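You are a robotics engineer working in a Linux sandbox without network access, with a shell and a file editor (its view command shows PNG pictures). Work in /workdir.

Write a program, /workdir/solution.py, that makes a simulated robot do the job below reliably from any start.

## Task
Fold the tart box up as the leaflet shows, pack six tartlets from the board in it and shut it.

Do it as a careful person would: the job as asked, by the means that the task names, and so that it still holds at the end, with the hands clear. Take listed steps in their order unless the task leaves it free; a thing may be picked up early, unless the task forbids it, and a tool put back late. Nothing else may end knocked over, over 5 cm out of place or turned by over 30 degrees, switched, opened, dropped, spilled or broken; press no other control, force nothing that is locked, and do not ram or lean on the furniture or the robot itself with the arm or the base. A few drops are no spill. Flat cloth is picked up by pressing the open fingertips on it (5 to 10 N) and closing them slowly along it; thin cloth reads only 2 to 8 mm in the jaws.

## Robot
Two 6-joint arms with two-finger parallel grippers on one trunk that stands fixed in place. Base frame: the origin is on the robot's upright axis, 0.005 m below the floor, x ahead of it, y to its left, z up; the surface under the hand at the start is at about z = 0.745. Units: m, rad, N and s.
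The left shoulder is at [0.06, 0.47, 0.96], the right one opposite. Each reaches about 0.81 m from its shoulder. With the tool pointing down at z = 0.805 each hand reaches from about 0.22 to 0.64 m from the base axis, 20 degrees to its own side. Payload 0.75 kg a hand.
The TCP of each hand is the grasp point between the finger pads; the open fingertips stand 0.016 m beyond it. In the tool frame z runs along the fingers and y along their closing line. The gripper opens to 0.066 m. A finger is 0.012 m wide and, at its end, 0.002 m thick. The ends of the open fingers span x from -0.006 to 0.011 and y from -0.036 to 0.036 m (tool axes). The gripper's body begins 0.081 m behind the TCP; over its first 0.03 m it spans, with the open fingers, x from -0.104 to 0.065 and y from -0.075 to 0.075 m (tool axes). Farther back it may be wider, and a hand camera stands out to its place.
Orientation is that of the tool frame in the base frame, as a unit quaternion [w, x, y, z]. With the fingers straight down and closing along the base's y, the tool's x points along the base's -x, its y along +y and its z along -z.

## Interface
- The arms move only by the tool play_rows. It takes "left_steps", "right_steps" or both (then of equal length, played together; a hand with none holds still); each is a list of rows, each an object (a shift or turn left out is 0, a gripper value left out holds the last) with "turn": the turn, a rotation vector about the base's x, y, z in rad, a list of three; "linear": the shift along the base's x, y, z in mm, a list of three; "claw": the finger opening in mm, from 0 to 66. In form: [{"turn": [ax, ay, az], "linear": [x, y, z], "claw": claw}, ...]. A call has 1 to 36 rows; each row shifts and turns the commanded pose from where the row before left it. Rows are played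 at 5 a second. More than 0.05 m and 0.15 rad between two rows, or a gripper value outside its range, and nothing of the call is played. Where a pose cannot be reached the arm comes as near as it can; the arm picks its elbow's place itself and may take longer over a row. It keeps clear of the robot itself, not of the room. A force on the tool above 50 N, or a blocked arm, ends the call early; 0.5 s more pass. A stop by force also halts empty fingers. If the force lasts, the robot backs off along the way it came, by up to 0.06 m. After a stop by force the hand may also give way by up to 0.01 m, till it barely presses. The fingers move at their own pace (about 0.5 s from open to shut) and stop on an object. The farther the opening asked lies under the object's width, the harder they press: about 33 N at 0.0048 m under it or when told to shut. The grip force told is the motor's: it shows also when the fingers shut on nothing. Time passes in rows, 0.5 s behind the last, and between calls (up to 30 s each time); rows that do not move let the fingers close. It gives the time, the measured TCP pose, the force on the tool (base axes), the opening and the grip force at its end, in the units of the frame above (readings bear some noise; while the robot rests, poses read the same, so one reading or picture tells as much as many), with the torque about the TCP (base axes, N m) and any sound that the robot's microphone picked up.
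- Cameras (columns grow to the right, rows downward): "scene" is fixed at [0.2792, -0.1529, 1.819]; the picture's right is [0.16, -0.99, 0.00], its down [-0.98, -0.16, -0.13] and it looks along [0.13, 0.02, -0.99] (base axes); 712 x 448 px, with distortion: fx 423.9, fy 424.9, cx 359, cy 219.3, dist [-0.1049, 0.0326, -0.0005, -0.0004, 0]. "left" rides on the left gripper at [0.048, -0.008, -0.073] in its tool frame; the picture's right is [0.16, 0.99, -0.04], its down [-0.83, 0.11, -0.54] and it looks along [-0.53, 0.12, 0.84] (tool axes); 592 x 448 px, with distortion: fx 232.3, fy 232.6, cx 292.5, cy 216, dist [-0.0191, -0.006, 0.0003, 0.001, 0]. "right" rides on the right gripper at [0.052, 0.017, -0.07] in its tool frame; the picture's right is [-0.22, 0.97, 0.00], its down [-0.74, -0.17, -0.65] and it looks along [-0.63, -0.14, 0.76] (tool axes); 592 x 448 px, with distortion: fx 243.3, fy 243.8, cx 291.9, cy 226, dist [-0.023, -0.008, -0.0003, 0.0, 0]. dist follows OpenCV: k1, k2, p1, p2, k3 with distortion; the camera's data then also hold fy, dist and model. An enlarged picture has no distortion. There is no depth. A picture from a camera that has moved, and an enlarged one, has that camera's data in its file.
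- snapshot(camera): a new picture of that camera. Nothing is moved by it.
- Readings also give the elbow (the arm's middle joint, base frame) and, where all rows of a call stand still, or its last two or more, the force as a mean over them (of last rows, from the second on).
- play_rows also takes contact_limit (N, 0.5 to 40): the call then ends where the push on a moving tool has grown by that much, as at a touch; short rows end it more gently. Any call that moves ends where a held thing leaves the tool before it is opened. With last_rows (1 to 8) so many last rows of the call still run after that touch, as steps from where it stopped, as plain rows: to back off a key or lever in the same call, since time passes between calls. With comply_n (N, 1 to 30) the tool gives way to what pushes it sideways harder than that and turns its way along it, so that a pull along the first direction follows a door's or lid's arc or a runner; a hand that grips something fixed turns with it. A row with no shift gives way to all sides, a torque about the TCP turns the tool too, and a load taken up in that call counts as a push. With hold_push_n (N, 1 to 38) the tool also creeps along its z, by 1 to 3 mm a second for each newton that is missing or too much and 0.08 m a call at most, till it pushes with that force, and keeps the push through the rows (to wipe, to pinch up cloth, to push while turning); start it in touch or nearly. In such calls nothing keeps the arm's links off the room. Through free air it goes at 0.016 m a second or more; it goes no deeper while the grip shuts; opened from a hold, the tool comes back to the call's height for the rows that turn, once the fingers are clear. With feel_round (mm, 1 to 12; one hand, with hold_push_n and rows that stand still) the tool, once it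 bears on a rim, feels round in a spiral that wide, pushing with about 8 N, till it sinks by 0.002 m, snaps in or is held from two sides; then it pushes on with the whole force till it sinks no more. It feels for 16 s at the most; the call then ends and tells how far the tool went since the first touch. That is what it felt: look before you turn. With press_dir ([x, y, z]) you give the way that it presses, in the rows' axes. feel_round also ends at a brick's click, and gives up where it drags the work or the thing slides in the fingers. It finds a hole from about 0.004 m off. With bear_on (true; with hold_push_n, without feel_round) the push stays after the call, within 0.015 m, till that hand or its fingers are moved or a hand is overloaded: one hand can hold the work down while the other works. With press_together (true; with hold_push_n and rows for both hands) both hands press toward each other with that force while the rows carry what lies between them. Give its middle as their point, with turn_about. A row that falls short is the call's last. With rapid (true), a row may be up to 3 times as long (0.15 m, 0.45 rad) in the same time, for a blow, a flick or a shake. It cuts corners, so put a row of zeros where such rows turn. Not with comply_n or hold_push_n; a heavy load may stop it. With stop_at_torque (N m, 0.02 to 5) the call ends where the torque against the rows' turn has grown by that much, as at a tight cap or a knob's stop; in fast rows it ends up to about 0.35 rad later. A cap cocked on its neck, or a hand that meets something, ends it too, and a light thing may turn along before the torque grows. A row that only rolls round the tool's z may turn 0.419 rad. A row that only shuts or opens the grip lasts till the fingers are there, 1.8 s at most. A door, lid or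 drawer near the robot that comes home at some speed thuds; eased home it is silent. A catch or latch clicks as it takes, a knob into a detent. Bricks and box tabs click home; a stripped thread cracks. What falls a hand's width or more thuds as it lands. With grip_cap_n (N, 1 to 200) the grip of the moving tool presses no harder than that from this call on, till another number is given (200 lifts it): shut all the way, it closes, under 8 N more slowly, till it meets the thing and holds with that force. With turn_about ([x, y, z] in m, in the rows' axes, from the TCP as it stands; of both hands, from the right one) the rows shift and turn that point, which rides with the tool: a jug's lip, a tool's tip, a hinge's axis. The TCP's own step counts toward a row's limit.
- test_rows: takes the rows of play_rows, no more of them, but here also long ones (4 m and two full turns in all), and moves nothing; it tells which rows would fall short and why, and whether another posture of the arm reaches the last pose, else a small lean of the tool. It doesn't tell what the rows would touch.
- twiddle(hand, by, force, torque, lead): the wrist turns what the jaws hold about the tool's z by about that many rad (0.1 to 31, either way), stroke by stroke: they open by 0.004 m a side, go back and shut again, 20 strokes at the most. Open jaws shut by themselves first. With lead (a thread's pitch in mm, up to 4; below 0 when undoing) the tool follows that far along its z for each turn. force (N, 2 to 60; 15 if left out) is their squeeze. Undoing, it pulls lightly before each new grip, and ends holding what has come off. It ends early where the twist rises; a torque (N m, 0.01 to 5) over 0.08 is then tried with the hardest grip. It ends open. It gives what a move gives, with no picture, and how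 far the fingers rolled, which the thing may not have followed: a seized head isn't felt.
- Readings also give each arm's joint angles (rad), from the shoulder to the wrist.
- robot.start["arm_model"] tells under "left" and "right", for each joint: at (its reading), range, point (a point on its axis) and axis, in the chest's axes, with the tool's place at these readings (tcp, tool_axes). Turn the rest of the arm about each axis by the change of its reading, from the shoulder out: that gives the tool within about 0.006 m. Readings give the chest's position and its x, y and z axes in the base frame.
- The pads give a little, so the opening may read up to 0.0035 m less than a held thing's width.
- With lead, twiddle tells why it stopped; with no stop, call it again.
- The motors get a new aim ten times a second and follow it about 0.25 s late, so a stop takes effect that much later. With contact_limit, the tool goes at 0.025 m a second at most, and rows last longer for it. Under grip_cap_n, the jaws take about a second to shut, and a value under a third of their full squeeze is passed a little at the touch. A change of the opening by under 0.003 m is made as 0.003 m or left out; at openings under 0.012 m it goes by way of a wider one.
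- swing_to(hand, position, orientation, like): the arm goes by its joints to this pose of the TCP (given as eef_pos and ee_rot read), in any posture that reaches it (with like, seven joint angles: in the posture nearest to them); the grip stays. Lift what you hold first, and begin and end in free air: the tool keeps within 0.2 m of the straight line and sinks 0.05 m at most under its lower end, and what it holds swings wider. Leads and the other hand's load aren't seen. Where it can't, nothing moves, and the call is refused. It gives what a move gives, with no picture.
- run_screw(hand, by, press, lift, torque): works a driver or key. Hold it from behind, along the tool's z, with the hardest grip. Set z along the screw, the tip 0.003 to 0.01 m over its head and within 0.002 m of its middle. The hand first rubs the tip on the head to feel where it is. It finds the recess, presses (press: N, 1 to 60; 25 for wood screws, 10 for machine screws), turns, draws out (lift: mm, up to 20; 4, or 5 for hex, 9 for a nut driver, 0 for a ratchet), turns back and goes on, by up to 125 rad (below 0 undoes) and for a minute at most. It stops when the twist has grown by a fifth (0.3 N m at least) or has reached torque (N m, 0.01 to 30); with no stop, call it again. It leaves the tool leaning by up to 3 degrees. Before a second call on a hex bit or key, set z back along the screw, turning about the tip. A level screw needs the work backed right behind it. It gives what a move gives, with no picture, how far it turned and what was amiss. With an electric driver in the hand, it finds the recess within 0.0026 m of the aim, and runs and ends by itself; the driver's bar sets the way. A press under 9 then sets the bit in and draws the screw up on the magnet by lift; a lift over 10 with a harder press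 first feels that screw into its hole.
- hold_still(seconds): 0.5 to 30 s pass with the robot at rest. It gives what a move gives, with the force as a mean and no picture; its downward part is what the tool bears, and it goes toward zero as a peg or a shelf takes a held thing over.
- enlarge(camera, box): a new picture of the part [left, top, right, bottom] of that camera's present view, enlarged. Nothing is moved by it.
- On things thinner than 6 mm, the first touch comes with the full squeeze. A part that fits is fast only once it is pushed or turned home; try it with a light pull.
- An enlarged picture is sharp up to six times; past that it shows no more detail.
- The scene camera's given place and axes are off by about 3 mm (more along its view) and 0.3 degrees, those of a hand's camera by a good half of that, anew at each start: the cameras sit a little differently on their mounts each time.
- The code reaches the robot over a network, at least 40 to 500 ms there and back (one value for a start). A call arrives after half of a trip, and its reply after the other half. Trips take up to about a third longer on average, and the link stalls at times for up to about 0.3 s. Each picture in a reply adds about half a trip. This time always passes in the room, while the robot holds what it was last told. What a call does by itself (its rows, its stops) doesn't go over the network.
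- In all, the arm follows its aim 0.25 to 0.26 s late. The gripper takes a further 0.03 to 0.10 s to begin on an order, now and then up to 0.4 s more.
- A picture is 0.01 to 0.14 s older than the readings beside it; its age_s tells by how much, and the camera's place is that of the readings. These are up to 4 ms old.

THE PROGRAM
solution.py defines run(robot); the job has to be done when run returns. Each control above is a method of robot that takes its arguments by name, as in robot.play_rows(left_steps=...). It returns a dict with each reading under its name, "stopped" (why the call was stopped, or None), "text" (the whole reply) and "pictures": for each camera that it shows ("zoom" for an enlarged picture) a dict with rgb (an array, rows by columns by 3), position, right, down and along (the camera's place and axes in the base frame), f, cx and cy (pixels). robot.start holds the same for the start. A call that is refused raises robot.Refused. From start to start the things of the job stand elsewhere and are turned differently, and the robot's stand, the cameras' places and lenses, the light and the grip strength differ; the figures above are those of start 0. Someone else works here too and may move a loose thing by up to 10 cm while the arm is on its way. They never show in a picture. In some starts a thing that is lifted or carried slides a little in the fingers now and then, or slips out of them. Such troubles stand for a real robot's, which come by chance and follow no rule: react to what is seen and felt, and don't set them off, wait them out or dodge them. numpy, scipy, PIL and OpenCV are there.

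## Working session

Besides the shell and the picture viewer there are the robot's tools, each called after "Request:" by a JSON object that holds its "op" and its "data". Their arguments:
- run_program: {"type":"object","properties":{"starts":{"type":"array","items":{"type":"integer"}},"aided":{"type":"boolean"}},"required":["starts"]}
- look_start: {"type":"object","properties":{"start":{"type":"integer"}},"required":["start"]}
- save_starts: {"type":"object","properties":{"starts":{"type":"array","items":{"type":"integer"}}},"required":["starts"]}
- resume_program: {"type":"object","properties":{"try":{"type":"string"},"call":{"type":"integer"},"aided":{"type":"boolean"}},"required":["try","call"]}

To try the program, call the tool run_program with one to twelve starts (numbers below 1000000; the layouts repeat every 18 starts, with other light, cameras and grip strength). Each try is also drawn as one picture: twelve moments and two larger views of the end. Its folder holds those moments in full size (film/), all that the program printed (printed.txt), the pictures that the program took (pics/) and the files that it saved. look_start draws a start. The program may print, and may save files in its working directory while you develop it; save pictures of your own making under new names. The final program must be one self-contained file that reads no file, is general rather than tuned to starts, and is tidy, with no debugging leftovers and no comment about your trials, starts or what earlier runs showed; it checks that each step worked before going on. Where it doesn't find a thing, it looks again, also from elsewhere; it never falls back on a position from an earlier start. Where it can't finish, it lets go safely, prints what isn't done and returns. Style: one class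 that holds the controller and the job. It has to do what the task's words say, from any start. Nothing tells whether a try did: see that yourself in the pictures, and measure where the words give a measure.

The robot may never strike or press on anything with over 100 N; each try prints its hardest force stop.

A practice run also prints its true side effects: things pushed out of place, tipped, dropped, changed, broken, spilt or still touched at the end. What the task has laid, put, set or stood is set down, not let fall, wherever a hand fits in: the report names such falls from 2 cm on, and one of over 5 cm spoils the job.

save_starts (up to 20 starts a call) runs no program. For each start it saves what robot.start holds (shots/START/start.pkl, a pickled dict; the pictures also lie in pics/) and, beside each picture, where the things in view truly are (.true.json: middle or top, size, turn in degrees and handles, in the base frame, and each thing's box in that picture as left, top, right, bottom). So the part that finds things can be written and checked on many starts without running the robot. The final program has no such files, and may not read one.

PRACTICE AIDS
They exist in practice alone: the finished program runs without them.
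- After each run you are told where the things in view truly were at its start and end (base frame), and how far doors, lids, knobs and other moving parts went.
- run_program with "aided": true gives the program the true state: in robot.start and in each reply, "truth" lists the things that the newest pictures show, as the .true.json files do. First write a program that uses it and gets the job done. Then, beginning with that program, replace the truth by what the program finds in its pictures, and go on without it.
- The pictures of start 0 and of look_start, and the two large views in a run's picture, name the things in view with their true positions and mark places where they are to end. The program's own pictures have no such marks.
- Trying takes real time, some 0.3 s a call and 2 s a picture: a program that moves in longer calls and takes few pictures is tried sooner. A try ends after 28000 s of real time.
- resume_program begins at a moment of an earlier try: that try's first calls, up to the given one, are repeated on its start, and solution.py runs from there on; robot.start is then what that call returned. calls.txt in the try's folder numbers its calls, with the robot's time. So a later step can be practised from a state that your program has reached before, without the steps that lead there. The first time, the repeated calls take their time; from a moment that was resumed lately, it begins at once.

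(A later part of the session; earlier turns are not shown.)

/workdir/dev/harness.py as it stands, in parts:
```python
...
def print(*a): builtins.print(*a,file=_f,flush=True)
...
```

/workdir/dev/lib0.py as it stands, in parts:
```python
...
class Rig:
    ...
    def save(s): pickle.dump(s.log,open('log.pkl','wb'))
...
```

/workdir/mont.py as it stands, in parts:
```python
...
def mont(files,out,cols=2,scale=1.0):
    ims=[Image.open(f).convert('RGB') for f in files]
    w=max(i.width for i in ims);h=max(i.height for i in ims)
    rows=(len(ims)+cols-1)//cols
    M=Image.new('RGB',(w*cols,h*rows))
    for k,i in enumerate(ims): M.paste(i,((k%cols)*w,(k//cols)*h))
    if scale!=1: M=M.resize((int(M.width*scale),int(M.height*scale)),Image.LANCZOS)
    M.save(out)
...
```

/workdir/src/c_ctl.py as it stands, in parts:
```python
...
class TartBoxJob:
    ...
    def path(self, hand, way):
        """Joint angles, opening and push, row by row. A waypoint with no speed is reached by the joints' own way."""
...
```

```bash
cd /workdir && cmp solution.py final_v2.py && echo same && wc solution.py && ls runs | grep '^159' && ls runs/159_start400 runs/159_start400/film && cat mont.py
```

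```text
same
  1798  12359 100640 solution.py
159_start400
159_start401
159_start402
159_start403
159_start404
159_start405
159_start406
159_start407
159_start408
159_start409
159_start410
159_start411
runs/159_start400:
calls.txt
film
film.png
pics
printed.txt
solution.py

runs/159_start400/film:
00_0s.png
01_35s.png
02_98s.png
03_153s.png
04_259s.png
05_410s.png
06_593s.png
07_739s.png
08_916s.png
09_1049s.png
10_1222s.png
11_1408s.png
import sys
from PIL import Image
def mont(files,out,cols=2,scale=1.0):
    ims=[Image.open(f).convert('RGB') for f in files]
    w=max(i.width for i in ims);h=max(i.height for i in ims)
    rows=(len(ims)+cols-1)//cols
    M=Image.new('RGB',(w*cols,h*rows))
    for k,i in enumerate(ims): M.paste(i,((k%cols)*w,(k//cols)*h))
    if scale!=1: M=M.resize((int(M.width*scale),int(M.height*scale)),Image.LANCZOS)
    M.save(out)
if __name__=='__main__':
    mont(sys.argv[4:],sys.argv[1],int(sys.argv[2]),float(sys.argv[3]))
```

```bash
cd /workdir && python3 -c "
from PIL import Image
import glob
for f in sorted(glob.glob('runs/159_start4*/film/11_*.png')): print(f, Image.open(f).size)
"; python3 mont.py /tmp/m.png 3 0.8 runs/159_start4*/film/11_*.png; ls runs/159_start400/pics | tail -40; cat runs/159_start400/printed.txt; for d in runs/159_start4*; do cmp $d/solution.py solution.py; done
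```

```text
runs/159_start400/film/11_1408s.png (640, 400)
runs/159_start401/film/11_1260s.png (640, 400)
runs/159_start402/film/11_1347s.png (640, 400)
runs/159_start403/film/11_1382s.png (640, 400)
runs/159_start404/film/11_1170s.png (640, 400)
runs/159_start405/film/11_1752s.png (640, 400)
runs/159_start406/film/11_1206s.png (640, 400)
runs/159_start407/film/11_1370s.png (640, 400)
runs/159_start408/film/11_1297s.png (640, 400)
runs/159_start409/film/11_1475s.png (640, 400)
runs/159_start410/film/11_1306s.png (640, 400)
runs/159_start411/film/11_1294s.png (640, 400)
546_scene.json
546_scene.png
547_zoom.json
547_zoom.png
550_left.json
550_left.png
552_left.json
552_left.png
557_left.json
557_left.png
559_left.json
559_left.png
567_left.json
567_left.png
575_zoom.json
575_zoom.png
576_scene.json
576_scene.png
577_zoom.json
577_zoom.png
578_zoom.json
578_zoom.png
581_zoom.json
581_zoom.png
587_zoom.json
587_zoom.png
588_zoom.json
588_zoom.png
590_zoom.json
590_zoom.png
591_right.json
591_right.png
605_zoom.json
605_zoom.png
606_zoom.json
606_zoom.png
618_zoom.json
618_zoom.png
619_zoom.json
619_zoom.png
The box is folded, packed and shut.
```

View /tmp/m.png

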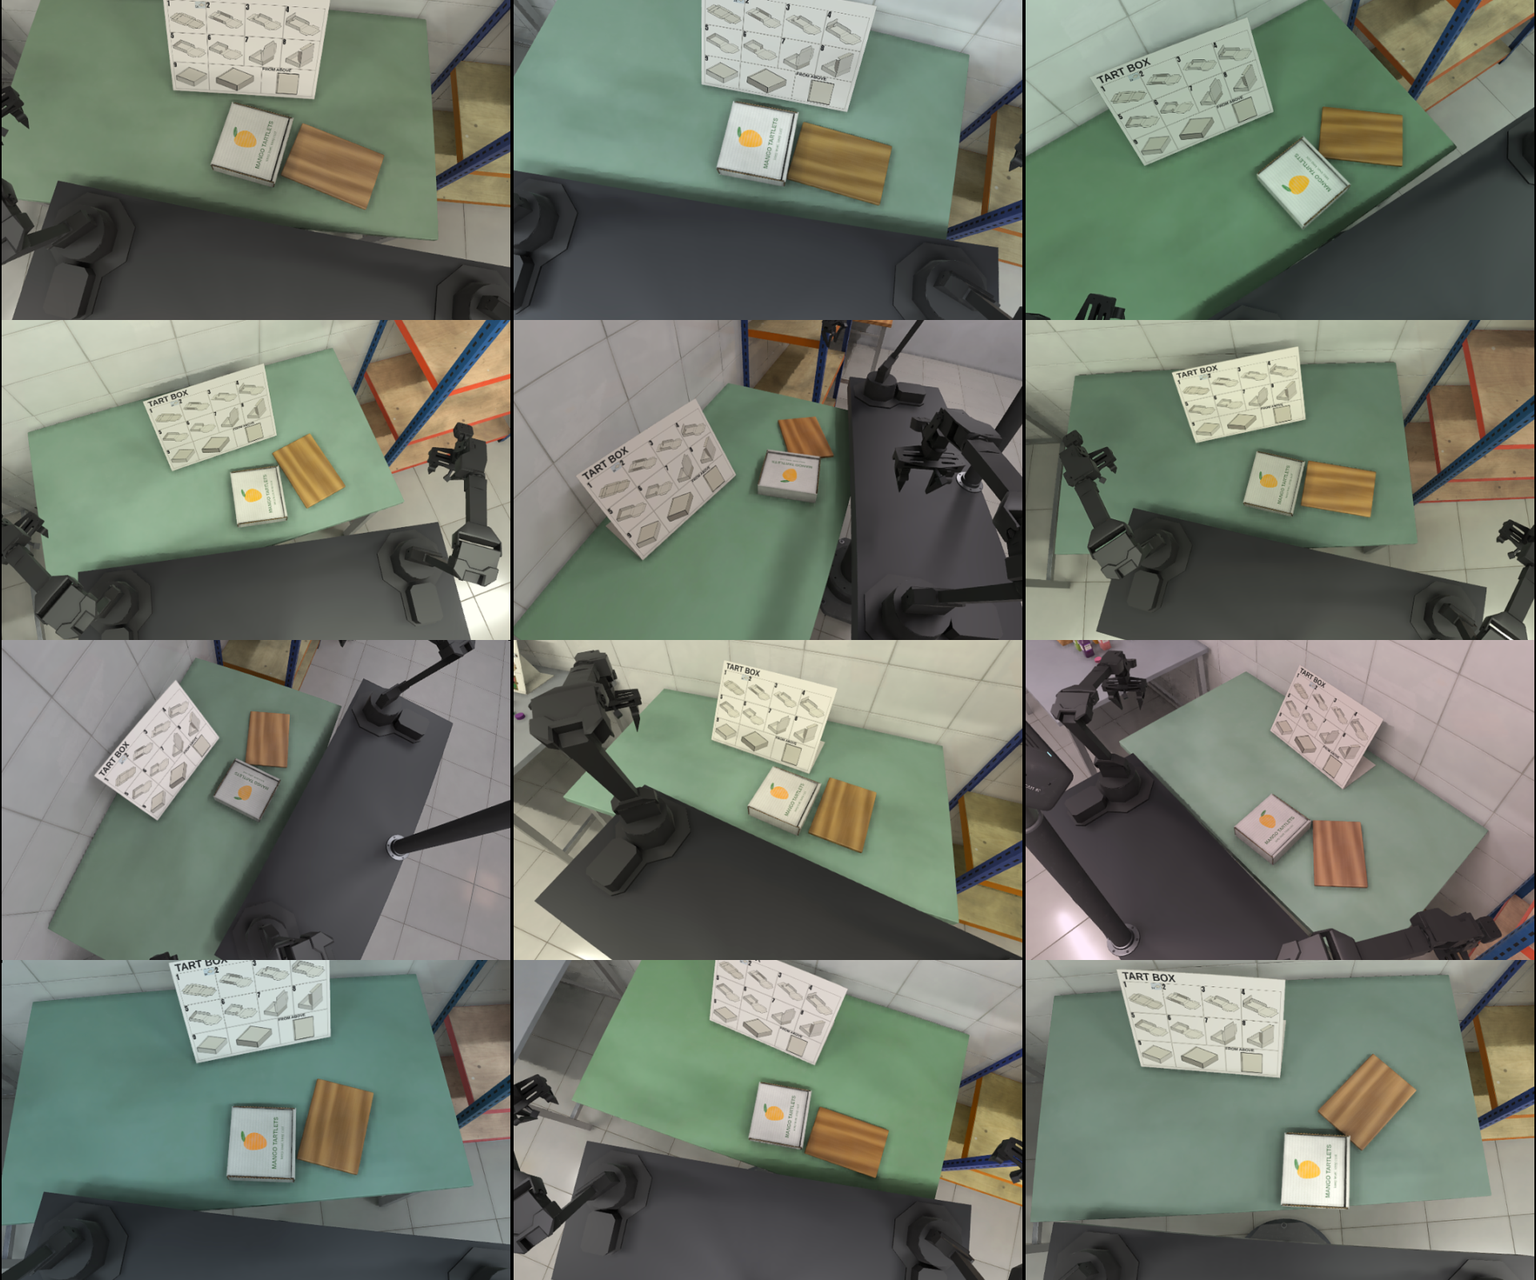

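```bash
cd /workdir && grep -n "def " solution.py | sed -n 1,200p; sed -n '/def job/,$p' solution.py | head -80; head -5 runs/159_start400/calls.txt
```

```text
9:def vec(*values):
13:def unit(v):
18:def sin(degrees):
22:def cos(degrees):
26:def bearing(v):
30:def turn(rotation_vector):
34:def about(axis, degrees):
38:def rotvec(matrix):
42:def tool_axes(along, closing):
63:def forward(hand, q):
76:def inverse(hand, tcp, axes):
95:def strip(near_half, near, far_half, far):
127:def rest_angle(folded):
132:def on_lid(above, span):
137:def on_lid_flap(above, folded, span=25):
141:def panel_frames(angles):
153:def panel_edges(corners):
161:def rim_points(spacing=4.0):
174:def project(picture, points):
186:def sample(image, pixels):
191:def greenness(colours):
195:def yellowness(colours):
199:def place_points(frames, panel, points):
204:def meets_box(frames, eye, rays):
216:def match_outline(picture, eye, axes, angles, reach):
264:def outline_errors(picture, eye, axes, angles, match):
269:def fit_outline(pictures, model, start, spread, reaches, prior=None):
281:        def errors(p):
299:def gravity_sag(hand, q):
307:def waypoint(at, axes, claw, finger=0, gap=None, push=(0, 0, 0), speed=20.0):
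313:def backed(point, by, claw):
317:def shifted(point, by, **changes):
321:def taking(point, opening):
326:def leaving(point):
331:def pinching(way, opening):
356:def on_grid(image, places):
361:def depth_in(mask):
365:def on_boxes(boxes, x, y):
371:def finger_room(point, posts):
379:def hand_balls(way):
383:def room_between(left, right):
387:def crowding(lefts, rights):
395:    def __init__(self, robot):
418:    def call(self, control, **arguments):
425:    def read_pose(self, hand):
429:    def motors(self, hand):
434:    def pose(self, hand, motors=None, errors=None):
440:    def lag(self, hand):
444:    def gap(self, hand):
447:    def tip_height(self, hand, finger=0):
451:    def joints(self, hand, tcp, axes, margin=0.0):
459:    def shortfall(self, hand, point, margin=0.0):
469:    def headroom(self, point):
474:    def can_reach(self, hand, point, margin=0.15):
477:    def effort(self, hand, way):
489:    def best_ways(self, then_left=(), **choices):
499:    def command(self, hand, q, push):
509:    def play(self, commands, options):
530:    def path(self, hand, way):
555:    def move(self, left=(), right=(), carrying=False, **options):
584:    def settle(self, hand, way, within=1.5, **options):
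596:    def here(self, hand):
600:    def aloft(self, hand, point):
612:    def route(self, hand, point):
624:    def travel(self, hand, point):
627:    def approach(self, hand, way, within=2.5):
632:    def follow(self, hand, way, within=2.5):
636:    def parking_place(self, hand):
638:        def out_of_view(point):
647:    def park(self, *hands):
650:    def is_parked(self, hand):
653:    def hover(self, hand, place, closings, height):
660:    def let_go(self):
662:        def staying(hand):
679:    def wake(self, *loose):
681:        def swing(hand):
700:    def picture(self, camera, reply=None):
711:    def close_up(self, places, margin):
720:    def camera(self, picture, errors=None):
729:    def shadow(self, points):
734:    def box_frame(self, box=None):
738:    def box_outline(self):
742:    def seen_from_box(self, camera, box=None):
746:    def top_view(self, picture, height=0.0, grid=GRID):
752:    def table_and_card(self, picture):
764:    def search_box(self, picture, within, turned):
781:    def find_blank(self):
783:        def model(x, picture):
800:    def calibration_views(self, hand, count):
829:    def calibrate(self, hand, count):
831:        def model(errors, picture):
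844:    def at(self, place, along, closing, claw, box=None, push=(0, 0, 0), **more):
849:    def fit_box(self, pictures, loose):
851:        def model(x, picture):
857:    def view_from_above(self, place, height):
865:    def searching_views(self):
872:    def look(self, loose=(), hands=()):
877:        def fit(bonus=0):
895:    def edge_angle(self, picture, name, least_fit):
909:    def inspect(self, *flaps):
918:    def still_folded(self, creases, sprung, folded=(90,) * 7, trust=0.04):
920:        def fit(angles):
931:    def insist(self, step, enough, *flaps):
949:    def map_table(self, picture):
951:        def cleaned(mask):
955:        def filled(cells):
958:        def largest(mask):
973:    def room(self, places):
977:    def clearance(self, boxes):
985:    def work_place(self, step, *later):
990:        def beyond(hand, reach, x, y):
993:        def too_near(x, *ys):
996:        def too_low(x, y, height):
999:        def off_table(x, y):
1021:    def slide_way(self, goal):
1031:    def rolled(self, flap, roll):
1037:    def straddle(self, flap, inside, height, roll, gap, claw=None, press=0.0, pull=0.0, **more):
1042:    def flaps(self, name):
1051:    def flap(self, name):
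1053:        def effort(flap):
1059:    def hold_down(self, flap, inside, roll, press):
1064:    def easing(self, flap, inside, roll, press):
1068:    def lift_off(self, flap, inside, roll):
1072:    def prying(self, flap, inside, most):
1084:    def lift_edge(self, flap, squeeze):
1086:        def pinch(step, press=38, pull=7):
1112:    def pry(self, flap, enough, press=30):
1131:    def bend(self, flap, end, press=28):
1158:    def on_wall(self, flap, angle, up, box=None, **more):
1163:    def crease(self, name, end=152, press=24):
1172:    def carry(self, *steps):
1174:        def sliding(flap):
1189:    def raise_flap(self, name, enough):
1205:    def fold_side(self, name):
1211:    def fold_sides(self):
1215:    def leaning(self, hand, lean, aside=0.0):
1220:    def ear_ways(self, name, far=158):
1225:        def twisting(first, sense):
1235:    def fold_front_ear(self, name):
1237:        def pressing(x, y, along, sense):
1251:    def fold_front_ears(self):
1255:    def over_front_wall(self, steps, sense, lean):
1260:    def tipped(self, grip, edge, degrees):
1266:    def roll_front_wall(self):
1271:        def sweep(first, last):
1279:        def grip(flap):
1302:    def seat_far_ear(self, easing):
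1310:    def take_over_front_wall(self, easing):
1312:        def lifting(away, upright):
1328:    def tuck_inner_wall(self, hold):
1343:    def press_tabs_home(self, hold):
1345:        def pressing(lean, aside):
1367:    def fold_front_wall(self):
1381:    def astride(self, name, angles, place, along, sense):
1386:    def hold_box(self):
1394:    def release_box(self, grip):
1398:    def fold_back_ears(self, *names):
1400:        def squeezing(sign, sense, lean):
1415:    def fold_lid_wing(self, name):
1420:    def fold_lid_flap(self, name):
1428:    def raise_back_wall(self, name):
1430:        def sweep(sense, lean, aside):
1450:    def fold_back(self):
1460:    def filling_fit(self, picture, floor, places, margin):
1472:    def find_tartlets(self, picture, floor, places, margin):
1480:    def see_tartlets(self):
1482:        def views():
1501:    def in_box(self, places):
1504:    def on_tartlet(self, place, yaw, lean, claw):
1509:    def plan_transfer(self, tartlets, movable, goal, yaws):
1511:        def cost(hand, place, yaw, lean, claw, others):
1537:    def tartlet_offset(self, hand, place, least_fit=FILLING_FIT):
1546:    def holds_tartlet(self, hand):
1554:    def bring(self, hand, way):
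1568:    def transfer(self, hand, tartlet, way, aside=np.zeros(3)):
1599:    def pass_on(self, tartlets, movable):
1611:    def pack(self):
1636:    def lengthwise(self, hold, place, lean, gap=0.0, finger=0, push=(0, 0), speed=10):
1643:    def backing(self, hold):
1647:    def pressing_lid(self, hold, above, span=110, gap=0):
1650:    def lid_under_finger(self):
1656:    def lower_lid(self):
1658:        def swing(hold):
1679:    def cornering(self, hold, lean, place, push=0.0, depth=29):
1683:    def tuck_lid_flap(self, behind, span, fold):
1688:        def right(*place, **more):
1691:        def left(push=0.0):
1694:        def hand_back(above):
1727:    def press_lid(self, behind):
1736:    def lid_is_shut(self):
1742:    def shut_lid(self):
1760:    def survey(self):
1770:    def attempt(self, what, step):
1782:    def steps(self):
1787:    def run(self):
1797:def run(robot):
1 0.9 s swing_to
2 1.8 s swing_to
3 5.8 s play_rows
4 6.0 s snapshot
5 7.7 s snapshot
```

```bash
cd /workdir && tail -70 solution.py
```

```text
        for above, push in (6, 3), (3, 3), (0, 3), (-3, 4), (-4, 7), (-4, 11):
            self.move([self.lengthwise(behind, on_lid(above, 110), 35, push=(-push / 3, -push), speed=4)] * 2)
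            ajar = self.tip_height("left") - on_lid(0, 110)[1]
            if ajar > 18 or (push > 5 and ajar < -2):
                break
        self.move([self.lengthwise(behind, on_lid(above, 110), 35, speed=3) for above in (0, 8)])

    def lid_is_shut(self):
        middle = self.box_frame()[0][None]
        self.angles.update(zip(LID_ANGLES, LID_SPRUNG))
        showing = self.find_tartlets(self.close_up(np.r_[middle, middle + Z * 130], 170), CARD, middle, 100)
        return len(showing) < 2 and self.still_folded(LID_ANGLES, LID_SPRUNG)

    def shut_lid(self):
        if self.angles["lid"] > 20 and self.lid_is_shut():
            way = self.best_ways(left=[[self.lengthwise(hold, on_lid(above, 105), 35) for above in (40, 18)] for hold in LID_HOLDS])
            self.follow("left", way)
            behind = way[0]["hold"]
        else:
            self.look(dict.fromkeys(LID_ANGLES, 12))
            behind = self.lower_lid()
            if not any(self.tuck_lid_flap(behind, span, fold) for span, fold in ((25, 106), (21, 110), (27, 114))):
                raise Trouble("the lid's flap won't go in behind the front wall")
        self.press_lid(behind)
        self.park(*HANDS)
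        self.call("hold_still", seconds=5)
        if not self.lid_is_shut():
            raise Trouble("the lid springs open")

    # ---- The job

    def survey(self):
        self.park(*HANDS)
        self.find_blank()
        self.map_table(self.picture("scene"))
        for hand, views in (("left", 8), ("right", 6)):
            self.calibrate(hand, views)
            self.park(hand)
        self.look()
        self.see_tartlets()

    def attempt(self, what, step):
        """Do a step of the job; after a trouble, let go and begin it again."""
        for _ in range(3):
            self.vigour = dict.fromkeys(HANDS, 1.0)
            try:
                step()
                return True
            except (Trouble, self.robot.Refused) as trouble:
                print(f"Trouble {what}: {trouble}")
                self.let_go()
        return False

    def steps(self):
        return (("finding the box", self.survey), ("folding the sides", self.fold_sides), ("folding the front ears", self.fold_front_ears),
                ("folding the front wall", self.fold_front_wall), ("folding the back and the lid's flaps", self.fold_back),
                ("packing the tartlets", self.pack), ("shutting the lid", self.shut_lid))

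    def run(self):
        self.wake(*HANDS)
        steps = self.steps()
        for number, (what, step) in enumerate(steps):
            if not self.attempt(what, step):
                print("Not done:", ", ".join(what for what, _ in steps[number:]))
                return
        print("The box is folded, packed and shut.")


def run(robot):
    TartBoxJob(robot).run()
```

```bash
cd /workdir && sed -n 1455,1635p solution.py; for d in runs/159_start4*; do echo $d $(ls $d/pics/*.png | xargs -n1 basename | sort -n | tail -16 | sed 's/.png//' | tr '\n' ' '); cat $d/printed.txt; done
```

```text
        self.insist(self.fold_lid_flap, 45, "lid flap")
        self.insist(self.raise_back_wall, 12, "back wall")

    # ---- Packing

    def filling_fit(self, picture, floor, places, margin):
        """A grid around some places, and how well each point fits the round yellow filling of a tartlet standing at this height."""
        low, high = places[:, :2].min(0) - margin, places[:, :2].max(0) + margin
        grid = np.dstack(np.mgrid[low[0]:high[0], low[1]:high[1]])
        view = self.top_view(picture, floor + TARTLET_HEIGHT - 2, grid)
        slope = np.array(np.gradient(cv2.GaussianBlur(np.log(np.maximum(view @ vec(1, 1, -1), 0) + 20), (0, 0), 0.6)))
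        offsets = np.mgrid[-25:26, -25:26]
        ring = np.exp(-(np.hypot(*offsets) - FILLING_RADIUS) ** 2 / 0.8)
        inwards = -offsets * ring / ring.sum() / FILLING_RADIUS
        fit = sum(cv2.filter2D(part / (np.hypot(*slope) + 0.02), -1, kernel) for part, kernel in zip(slope, inwards))
        return grid, fit * (cv2.blur(yellowness(view), (25, 25)) > 0.18)

    def find_tartlets(self, picture, floor, places, margin):
        """The tartlets near some places that stand at about this height: x, y and the height of their foot over the table."""
        grid, fit = self.filling_fit(picture, floor, places, margin)
        peaks = (fit > FILLING_FIT) & (fit == cv2.dilate(fit, np.ones((41, 41))))
        found, eye = grid[peaks][np.argsort(-fit[peaks])], self.camera(picture)[0]
        feet = np.where(self.in_box(found), CARD, BOARD * on_grid(self.board, found))
        return np.c_[found + (found - eye[:2]) * ((floor - feet) / (eye[2] - self.table))[:, None], feet]

    def see_tartlets(self):
        """Map the table anew, and tell where the tartlets stand. Those that the scene camera doesn't show are sought from above."""
        def views():
            for margin in (100, 250):
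                yield self.close_up(np.c_[area, np.full(len(area), self.table)], margin), BOARD, area, margin
            yield self.view_from_above(self.box[:2], 190), CARD, area[-1:], 130
            yield self.view_from_above(area.mean(0), 250), BOARD, area, 150

        self.map_table(self.picture("scene"))
        area, tartlets = np.r_[GRID[self.board > 0], [self.box[:2]]], np.zeros((0, 3))
        for view in views():
            for tartlet in self.find_tartlets(*view):
                if (np.linalg.norm(tartlets - tartlet, axis=1) > 30).all():
                    tartlets = np.r_[tartlets, [tartlet]]
            if len(tartlets) >= len(SEATS):
                break
        tartlets = tartlets[:len(SEATS)]
        for tartlet in tartlets[~self.in_box(tartlets)]:
            self.heights[np.linalg.norm(GRID - tartlet[:2], axis=2) < TARTLET_RADIUS + 10] = tartlet[2] + TARTLET_HEIGHT
        return tartlets

    def in_box(self, places):
        return (abs((places[:, :2] - self.box[:2]) @ self.box_frame()[1][:2, :2]) < (96, 86)).all(1)

    def on_tartlet(self, place, yaw, lean, claw):
        """The fingertips on both sides of a tartlet, well under its rim, the hand leaning about the line they close on."""
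        axes = about(Z, yaw) @ about(Y, lean) @ tool_axes(-Z, Y)
        return waypoint(place + Z * (self.table + 15.5) + axes[:, 2] * 10.5, axes, claw, speed=12)

    def plan_transfer(self, tartlets, movable, goal, yaws):
        """The hand, the tartlet and the way of least effort to bring one of the movable tartlets to the goal."""
        def cost(hand, place, yaw, lean, claw, others):
            point = self.on_tartlet(place, yaw, lean, claw)
            effort = self.effort(hand, [shifted(point, Z * (CARRY_HEIGHT - place[2])), point])
            if effort > 100 or self.joints(hand, point["tcp"], point["axes"], JOINT_GIVE) is None:
                return np.inf
            tops = np.c_[tartlets[others] + Z * (self.table + TARTLET_HEIGHT), np.full(others.sum(), TARTLET_RADIUS)]
            return effort + np.interp(finger_room(point, np.r_[tops, rim]), (-20, -2, 3, 10), (600, 60, 15, 0))

        rim, inside, plans = np.c_[self.box_outline(), np.ones(len(RIM_POINT))], self.in_box(tartlets), []
        endings = sorted((cost(hand, goal, yaw, lean, 57, ~(movable & inside)), hand, yaw, lean)
                         for hand in HANDS for yaw in yaws for lean in range(-36, 37, 9))
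        for end_cost, hand, yaw, lean in endings:
            if end_cost < min([200] + [plan[0] for plan in plans]):
                for k in np.flatnonzero(movable):
                    opening, others = 58 if inside[k] else 66, np.arange(len(tartlets)) != k
                    passed = (np.linalg.norm(np.linspace(tartlets[k], goal, 40)[:, None] - tartlets[others], axis=2).min(0) < 42).sum()
                    plans += [(end_cost + cost(hand, tartlets[k], yaw + twist, lean, opening, others) + abs(twist) / 20 + 8 * passed,
                               hand, k, yaw, twist, lean, opening) for twist in range(-165, 166, 15)]
        for total, hand, k, yaw, twist, lean, opening in sorted(plans)[:200]:
            stations = np.r_[[(*tartlets[k], yaw + twist)],
                             np.linspace((*tartlets[k, :2], CARRY_HEIGHT, yaw + twist), (*goal[:2], CARRY_HEIGHT, yaw), 6), [(*goal, yaw)]]
            way = [self.on_tartlet(station[:3], station[3], lean, opening) for station in stations]
            if total < 250 + 250 * inside[k] and self.effort(hand, way) < 100:
                return hand, tartlets[k], way
        return None

    def tartlet_offset(self, hand, place, least_fit=FILLING_FIT):
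        """How far from a place the hand's camera sees a tartlet, or None. Its known size gives its height."""
        picture, found = self.picture(hand), []
        for rise in np.arange(-3 - place[2] * (place[2] == BOARD), 10):
            grid, fit = self.filling_fit(picture, place[2] + rise, place[None], 42)
            fit *= np.linalg.norm(grid - place[:2], axis=2) < 16
            found.append((fit.max(), *(grid.reshape(-1, 2)[fit.argmax()] - place[:2]), max(rise, -3) if rise > -9 else -BOARD))
        return np.array(max(found)[1:]) if max(found)[0] > least_fit else None

    def holds_tartlet(self, hand):
        """Whether a tartlet shows between the fingers, other than one that stands below them."""
        (tcp, axes), picture = self.pose(hand), self.picture(hand)
        middle, ring = tcp + axes @ vec(3, 0, 5.5) + Z * 3, np.c_[cos(np.arange(0, 360, 20)), sin(np.arange(0, 360, 20))]
        view = self.top_view(picture, middle[2] - self.table, middle[:2] + np.multiply.outer((4, 8, 12), ring))
        below = self.filling_fit(picture, CARD if self.in_box(middle[None])[0] else BOARD, middle[None], 50)[1][25:-25, 25:-25]
        return below.max() < FILLING_FIT and (np.median(yellowness(view)) > 0.23 or self.reading[hand + "_grip_force"] > 1.5)

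    def bring(self, hand, way):
        """Move with a tartlet. So light a grip is at times felt as lost, so the camera decides whether it is."""
        for _ in range(6):
            try:
                self.settle(hand, way, 2.5, carrying=True)
                return True
            except Trouble:
                self.move(**{hand: [shifted(self.here(hand), Z * max(45 - self.tip_height(hand), 0), claw=TARTLET_GRIP, speed=5)]})
                if not self.holds_tartlet(hand):
                    return False
                way = way[np.argmin([np.linalg.norm(point["tcp"] - self.pose(hand)[0]) for point in way]):]
        self.settle(hand, way, 2.5)
        return True

    def transfer(self, hand, tartlet, way, aside=np.zeros(3)):
        """Carry a tartlet along a way, low and lightly held, and tell whether it got there.

        It comes down `aside` of its goal, clear of its neighbours, and is then eased over.
        """
        self.approach(hand, [way[1]] * 2)
        offset = self.tartlet_offset(hand, tartlet)
        if offset is None:
            return False
        # A small error of height is the arm's own and holds for the whole way.
        error = offset * Z * (offset[2] > -BOARD)
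        way = [shifted(way[0], offset), shifted(way[1], offset * (1, 1, 0) + error)] + [shifted(point, error) for point in way[2:]]
        grasp = way[0]
        self.settle(hand, [shifted(grasp, Z * 20)], 2.5)
        nearer = self.tartlet_offset(hand, tartlet, 0.5)
        if nearer is None or np.linalg.norm((nearer - offset)[:2]) > 6:
            return False
        self.settle(hand, [grasp], 2.5)
        way = [dict(point, claw=TARTLET_GRIP) for point in way]
        self.move(**{hand: way[:1] * 8}, grip_cap_n=2)
        down = shifted(way[-1], -self.lag(hand) * Z)
        held = (self.bring(hand, [shifted(way[0], Z * 24, speed=5)]) and self.holds_tartlet(hand)
                and self.bring(hand, [*way[1:-2], shifted(way[-2], aside), shifted(down, aside + Z * 28)]) and self.holds_tartlet(hand)
                and self.bring(hand, [shifted(down, aside + Z * 5), shifted(down, Z * 4, speed=4)]))
        if held:
            self.move(**{hand: [dict(down, speed=2)]})
        released = dict(self.here(hand), claw=57)
        self.move(**{hand: [released] * 5})
        self.move(**{hand: [shifted(released, Z * 14, speed=4), self.aloft(hand, released)]})
        return held

    def pass_on(self, tartlets, movable):
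        """Set a tartlet down on the part of the board that the other hand reaches."""
        spots = GRID[depth_in(self.board) > 34]
        spots = spots[(np.linalg.norm(spots[:, None] - tartlets[:, :2], axis=2) > 66).all(1)]
        for spot in spots[np.linalg.norm(spots - SHOULDER["left"][:2], axis=1).argsort()][:200:20]:
            plan = self.plan_transfer(tartlets, movable, np.r_[spot, BOARD], range(0, 360, 30))
            if plan:
                self.transfer(*plan)
                self.park(plan[0])
                return
        raise Trouble("no tartlet is in reach")

    def pack(self):
        """Fill the seats. Only a tartlet that was set down counts; one that slipped into the box is taken up again."""
        if not self.filled.any():
            self.carry("packing")
        for _ in range(25):
            self.look({"back wall": 4})
            tartlets = self.see_tartlets()
            origin, axes = self.box_frame()
            seats = origin * (1, 1, 0) + SEATS @ axes.T
            seated = np.linalg.norm(tartlets[:, None] - seats, axis=2) < 16
            self.filled &= seated.any(0)
            if self.filled.all():
                return
            seat, loose = self.filled.argmin(), ~seated[:, self.filled].any(1)
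            astray = loose & self.in_box(tartlets)
            plan = self.plan_transfer(tartlets, astray if astray.any() else loose, seats[seat], self.box[2] + vec(0, 180))
            if plan:
                self.filled[seat] = self.transfer(*plan, axes @ X * 6 * np.sign(SEATS[seat, 0]))
                self.park(plan[0])
            else:
                self.pass_on(tartlets, loose)
        raise Trouble("the tartlets are not all in the box")

    # ---- Shutting

runs/159_start400 557_left 559_left 567_left 575_zoom 576_scene 577_zoom 578_zoom 581_zoom 587_zoom 588_zoom 590_zoom 591_right 605_zoom 606_zoom 618_zoom 619_zoom
The box is folded, packed and shut.
runs/159_start401 537_right 544_right 546_right 552_zoom 553_scene 554_zoom 555_zoom 559_zoom 566_zoom 567_zoom 569_zoom 570_right 585_zoom 586_zoom 598_zoom 599_zoom
The box is folded, packed and shut.
runs/159_start402 572_right 582_right 584_right 593_zoom 594_scene 595_zoom 596_zoom 600_zoom 606_zoom 607_zoom 609_zoom 610_right 624_zoom 625_zoom 637_zoom 638_zoom
The box is folded, packed and shut.
runs/159_start403 629_right 638_right 640_right 646_zoom 647_scene 648_zoom 649_zoom 653_zoom 659_zoom 660_zoom 662_zoom 663_right 677_zoom 678_zoom 690_zoom 691_zoom
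The box is folded, packed and shut.
runs/159_start404 540_right 544_right 546_right 552_zoom 553_scene 554_zoom 555_zoom 559_zoom 565_zoom 566_zoom 568_zoom 569_right 583_zoom 584_zoom 596_zoom 597_zoom
The box is folded, packed and shut.
runs/159_start405 723_left 728_left 730_left 736_zoom 737_scene 738_zoom 739_zoom 744_zoom 750_zoom 751_zoom 754_zoom 755_right 771_zoom 772_zoom 784_zoom 785_zoom
The box is folded, packed and shut.
runs/159_start406 535_right 539_right 542_right 548_zoom 549_scene 550_zoom 551_zoom 554_zoom 560_zoom 561_zoom 563_zoom 564_right 578_zoom 579_zoom 591_zoom 592_zoom
The box is folded, packed and shut.
runs/159_start407 556_left 560_left 563_left 575_zoom 576_scene 577_zoom 578_zoom 582_zoom 588_zoom 589_zoom 592_zoom 593_right 608_zoom 609_zoom 621_zoom 622_zoom
The box is folded, packed and shut.
runs/159_start408 552_right 559_right 561_right 567_zoom 568_scene 569_zoom 570_zoom 573_zoom 580_zoom 581_zoom 583_zoom 584_right 599_zoom 600_zoom 612_zoom 613_zoom
The box is folded, packed and shut.
runs/159_start409 643_right 648_right 652_right 658_zoom 659_scene 660_zoom 661_zoom 665_zoom 671_zoom 672_zoom 674_zoom 675_right 689_zoom 690_zoom 702_zoom 703_zoom
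The box is folded, packed and shut.
runs/159_start410 536_right 543_right 545_right 552_zoom 553_scene 554_zoom 555_zoom 558_zoom 564_zoom 565_zoom 567_zoom 568_right 583_zoom 584_zoom 596_zoom 597_zoom
The box is folded, packed and shut.
runs/159_start411 570_right 579_right 582_right 590_zoom 591_scene 592_zoom 593_zoom 596_zoom 602_zoom 603_zoom 605_zoom 606_right 621_zoom 622_zoom 634_zoom 635_zoom
The box is folded, packed and shut.
```

```bash
cd /workdir && python3 - <<'E'
import glob,os
from mont import mont
from PIL import Image
a=[];b=[]
for d in sorted(glob.glob('runs/159_start4*')):
    fs=sorted(glob.glob(d+'/pics/*.png'),key=lambda f:int(os.path.basename(f).split('_')[0]))
    sc=[i for i,f in enumerate(fs) if 'scene' in f]
    a.append(fs[sc[-1]-1]); b.append(fs[-1])
    # number of packing rounds: scene pictures followed directly by a zoom & preceded by zoom
    rounds=[os.path.basename(fs[i]) for i in sc if i+1<len(fs) and 'zoom' in fs[i+1] and int(os.path.basename(fs[i+1]).split('_')[0])==int(os.path.basename(fs[i]).split('_')[0])+1]
    print(d,len(rounds),[r.split('_')[0] for r in rounds])
mont(a,'/tmp/a.png',4,0.6); mont(b,'/tmp/b.png',4,0.6)
print(Image.open('/tmp/a.png').size)
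E
```

```text
runs/159_start400 14 ['006', '056', '169', '182', '195', '408', '428', '437', '456', '480', '502', '527', '546', '576']
runs/159_start401 12 ['006', '051', '162', '173', '185', '414', '436', '458', '483', '509', '532', '553']
runs/159_start402 12 ['006', '053', '159', '178', '197', '413', '441', '472', '501', '533', '565', '594']
runs/159_start403 14 ['006', '052', '199', '212', '234', '471', '494', '515', '536', '559', '576', '597', '623', '647']
runs/159_start404 12 ['006', '051', '164', '176', '191', '423', '452', '471', '493', '512', '535', '553']
runs/159_start405 16 ['006', '054', '193', '214', '232', '538', '563', '572', '589', '608', '631', '655', '673', '694', '718', '737']
runs/159_start406 12 ['006', '056', '164', '175', '195', '410', '438', '460', '487', '510', '530', '549']
runs/159_start407 12 ['006', '053', '187', '209', '222', '451', '470', '488', '511', '530', '549', '576']
runs/159_start408 13 ['006', '055', '160', '173', '190', '400', '425', '451', '473', '501', '520', '541', '568']
runs/159_start409 15 ['006', '053', '166', '178', '193', '446', '469', '490', '518', '537', '564', '587', '610', '637', '659']
runs/159_start410 12 ['006', '055', '165', '179', '191', '402', '431', '454', '484', '509', '531', '553']
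runs/159_start411 13 ['006', '051', '185', '201', '219', '429', '455', '476', '500', '523', '540', '565', '591']
(1708, 808)
```

View /tmp/a.png

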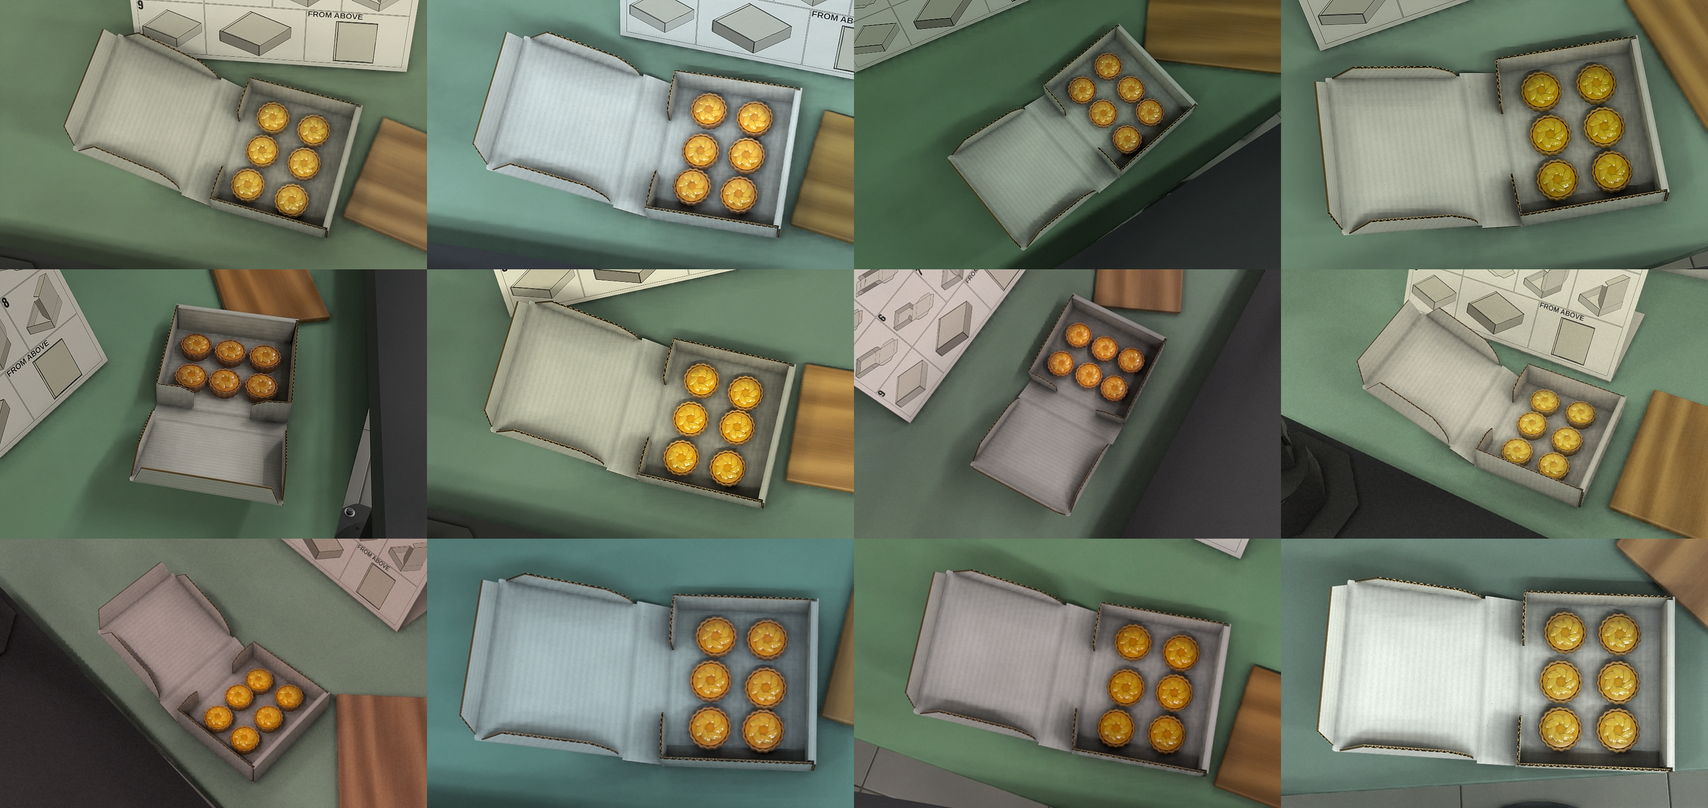

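View /tmp/b.png

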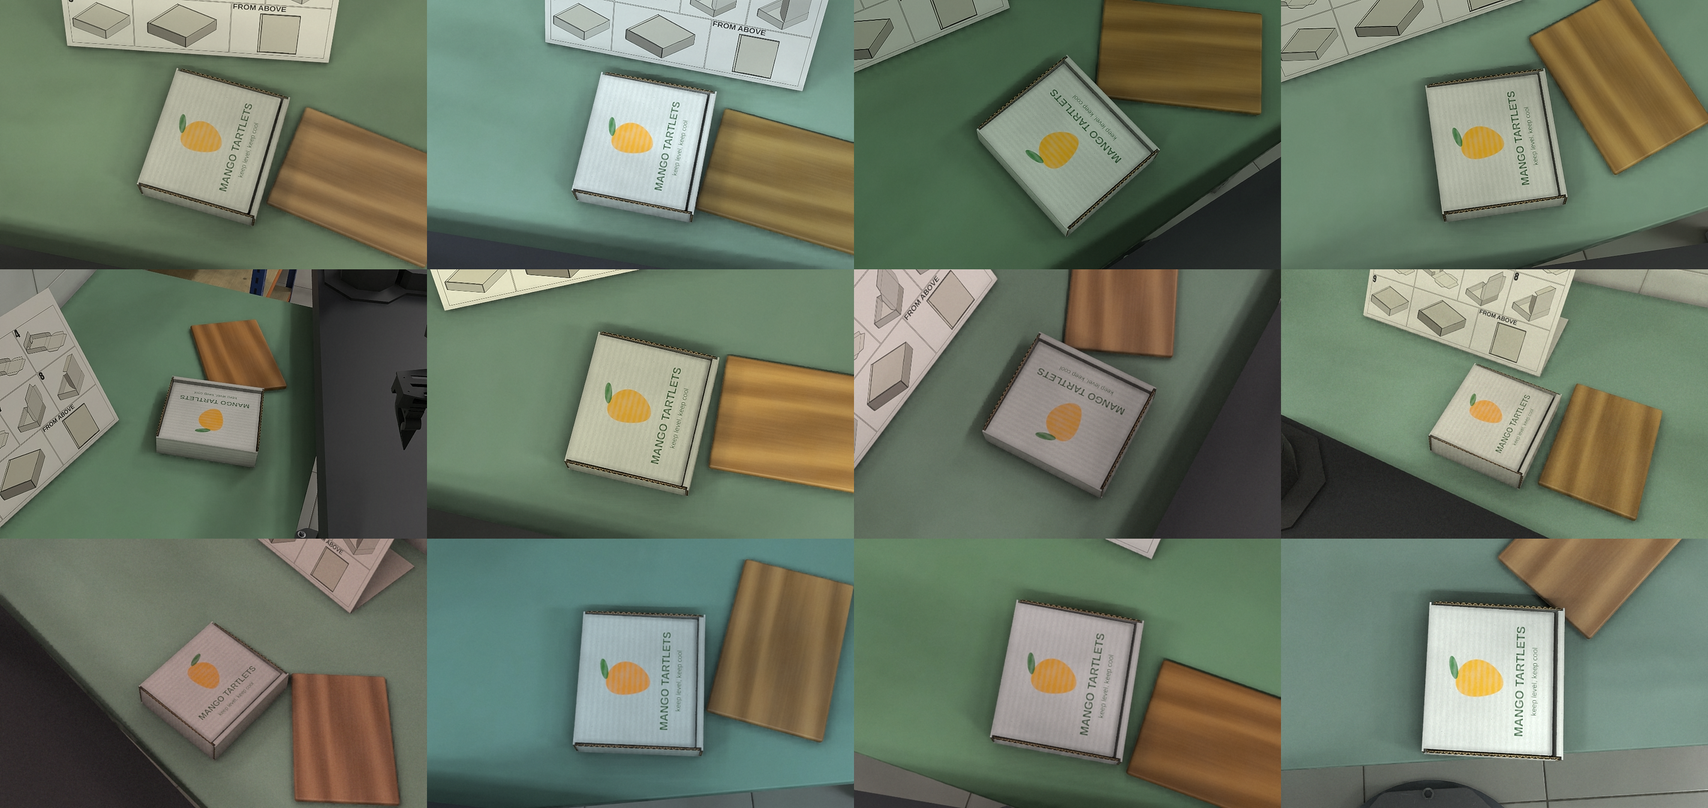

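```bash
cd /workdir && python3 - <<'E'
import glob,os
from mont import mont
from PIL import Image, ImageDraw
num=lambda f:int(os.path.basename(f).split('_')[0])
for grp,out in (((400,403,405),'/tmp/c.png'),((408,409,411),'/tmp/d.png')):
    rows=[]
    for s in grp:
        d=f'runs/159_start{s}'
        fs=sorted(glob.glob(d+'/pics/*.png'),key=num)
        sc=[i for i,f in enumerate(fs) if 'scene' in f and num(f)>380 and 'zoom' in fs[i+1] and num(fs[i+1])==num(f)+1]
        print(s)
        for a,b in zip(sc,sc[1:]):
            print('   ',num(fs[a]),[os.path.basename(f)[:-4] for f in fs[a+2:b-1]])
        rows.append([(s,fs[i+1]) for i in sc])
    W,H=320,201
    M=Image.new('RGB',(W*6,H*6))
    for r,row in enumerate(rows):
        for k,(s,f) in enumerate(row):
            im=Image.open(f).convert('RGB').resize((W,H),Image.LANCZOS)
            ImageDraw.Draw(im).text((3,3),f'{s}:{num(f)}',fill=(255,0,0))
            M.paste(im,((k%6)*W,(2*r+k//6)*H))
    M.save(out)
E
```

```text
400
    408 ['412_left', '414_left', '419_left', '421_left']
    428 ['434_left']
    437 ['441_left', '443_left', '447_left', '449_left']
    456 ['461_left', '463_left', '469_left', '473_left']
    480 ['486_left', '488_left', '493_left', '495_left']
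    502 ['507_left', '511_left', '516_left', '520_left']
    527 ['530_right', '532_right', '537_right', '539_right']
    546 ['550_left', '552_left', '557_left', '559_left', '567_left']
403
    471 ['474_right', '477_right', '484_right', '487_right']
    494 ['497_right', '499_right', '506_right', '508_right']
    515 ['519_right', '521_right', '531_right']
    536 ['539_right', '541_right', '548_right', '550_right']
    559 ['562_right', '564_right', '571_right']
    576 ['579_right', '581_right', '588_right', '590_right']
    597 ['601_right', '603_right', '611_right', '614_right']
    623 ['627_right', '629_right', '638_right', '640_right']
405
    538 ['543_left', '546_left', '553_left', '556_left']
    563 ['569_left']
    572 ['575_left', '577_left', '584_left']
    589 ['592_left', '594_left', '599_left', '601_left']
    608 ['611_left', '613_left', '621_left', '624_left']
    631 ['634_left', '636_left', '645_left', '647_left']
    655 ['659_left', '661_left', '668_left']
    673 ['676_left', '678_left', '684_left', '687_left']
    694 ['699_right', '701_right', '705_right', '707_right']
    718 ['721_left', '723_left', '728_left', '730_left']
408
    400 ['403_right', '406_right', '412_right', '415_right']
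    425 ['430_right', '433_right', '438_right', '443_right']
    451 ['454_right', '456_right', '461_right', '463_right']
    473 ['479_left', '484_left', '491_left', '494_left']
    501 ['504_right', '506_right', '510_right', '512_right']
    520 ['523_right', '525_right', '529_right', '532_right']
    541 ['547_right', '552_right', '559_right', '561_right']
409
    446 ['451_left', '453_left', '460_left', '462_left']
    469 ['472_left', '474_left', '480_left', '483_left']
    490 ['494_left', '499_left', '504_left', '508_left']
    518 ['521_right', '523_right', '527_right', '532_right']
    537 ['542_right', '544_right', '553_right', '557_right']
    564 ['570_left', '572_left', '578_left', '580_left']
    587 ['591_right', '593_right', '598_right', '602_right']
    610 ['616_left', '621_left', '627_left', '629_left']
    637 ['640_right', '643_right', '648_right', '652_right']
411
    429 ['432_right', '434_right', '442_right', '447_right']
    455 ['458_right', '460_right', '467_right', '469_right']
    476 ['479_right', '481_right', '491_right', '493_right']
    500 ['503_right', '505_right', '514_right', '516_right']
    523 ['526_right', '528_right', '535_right']
    540 ['543_right', '545_right', '555_right', '558_right']
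    565 ['568_right', '570_right', '579_right', '582_right']
```

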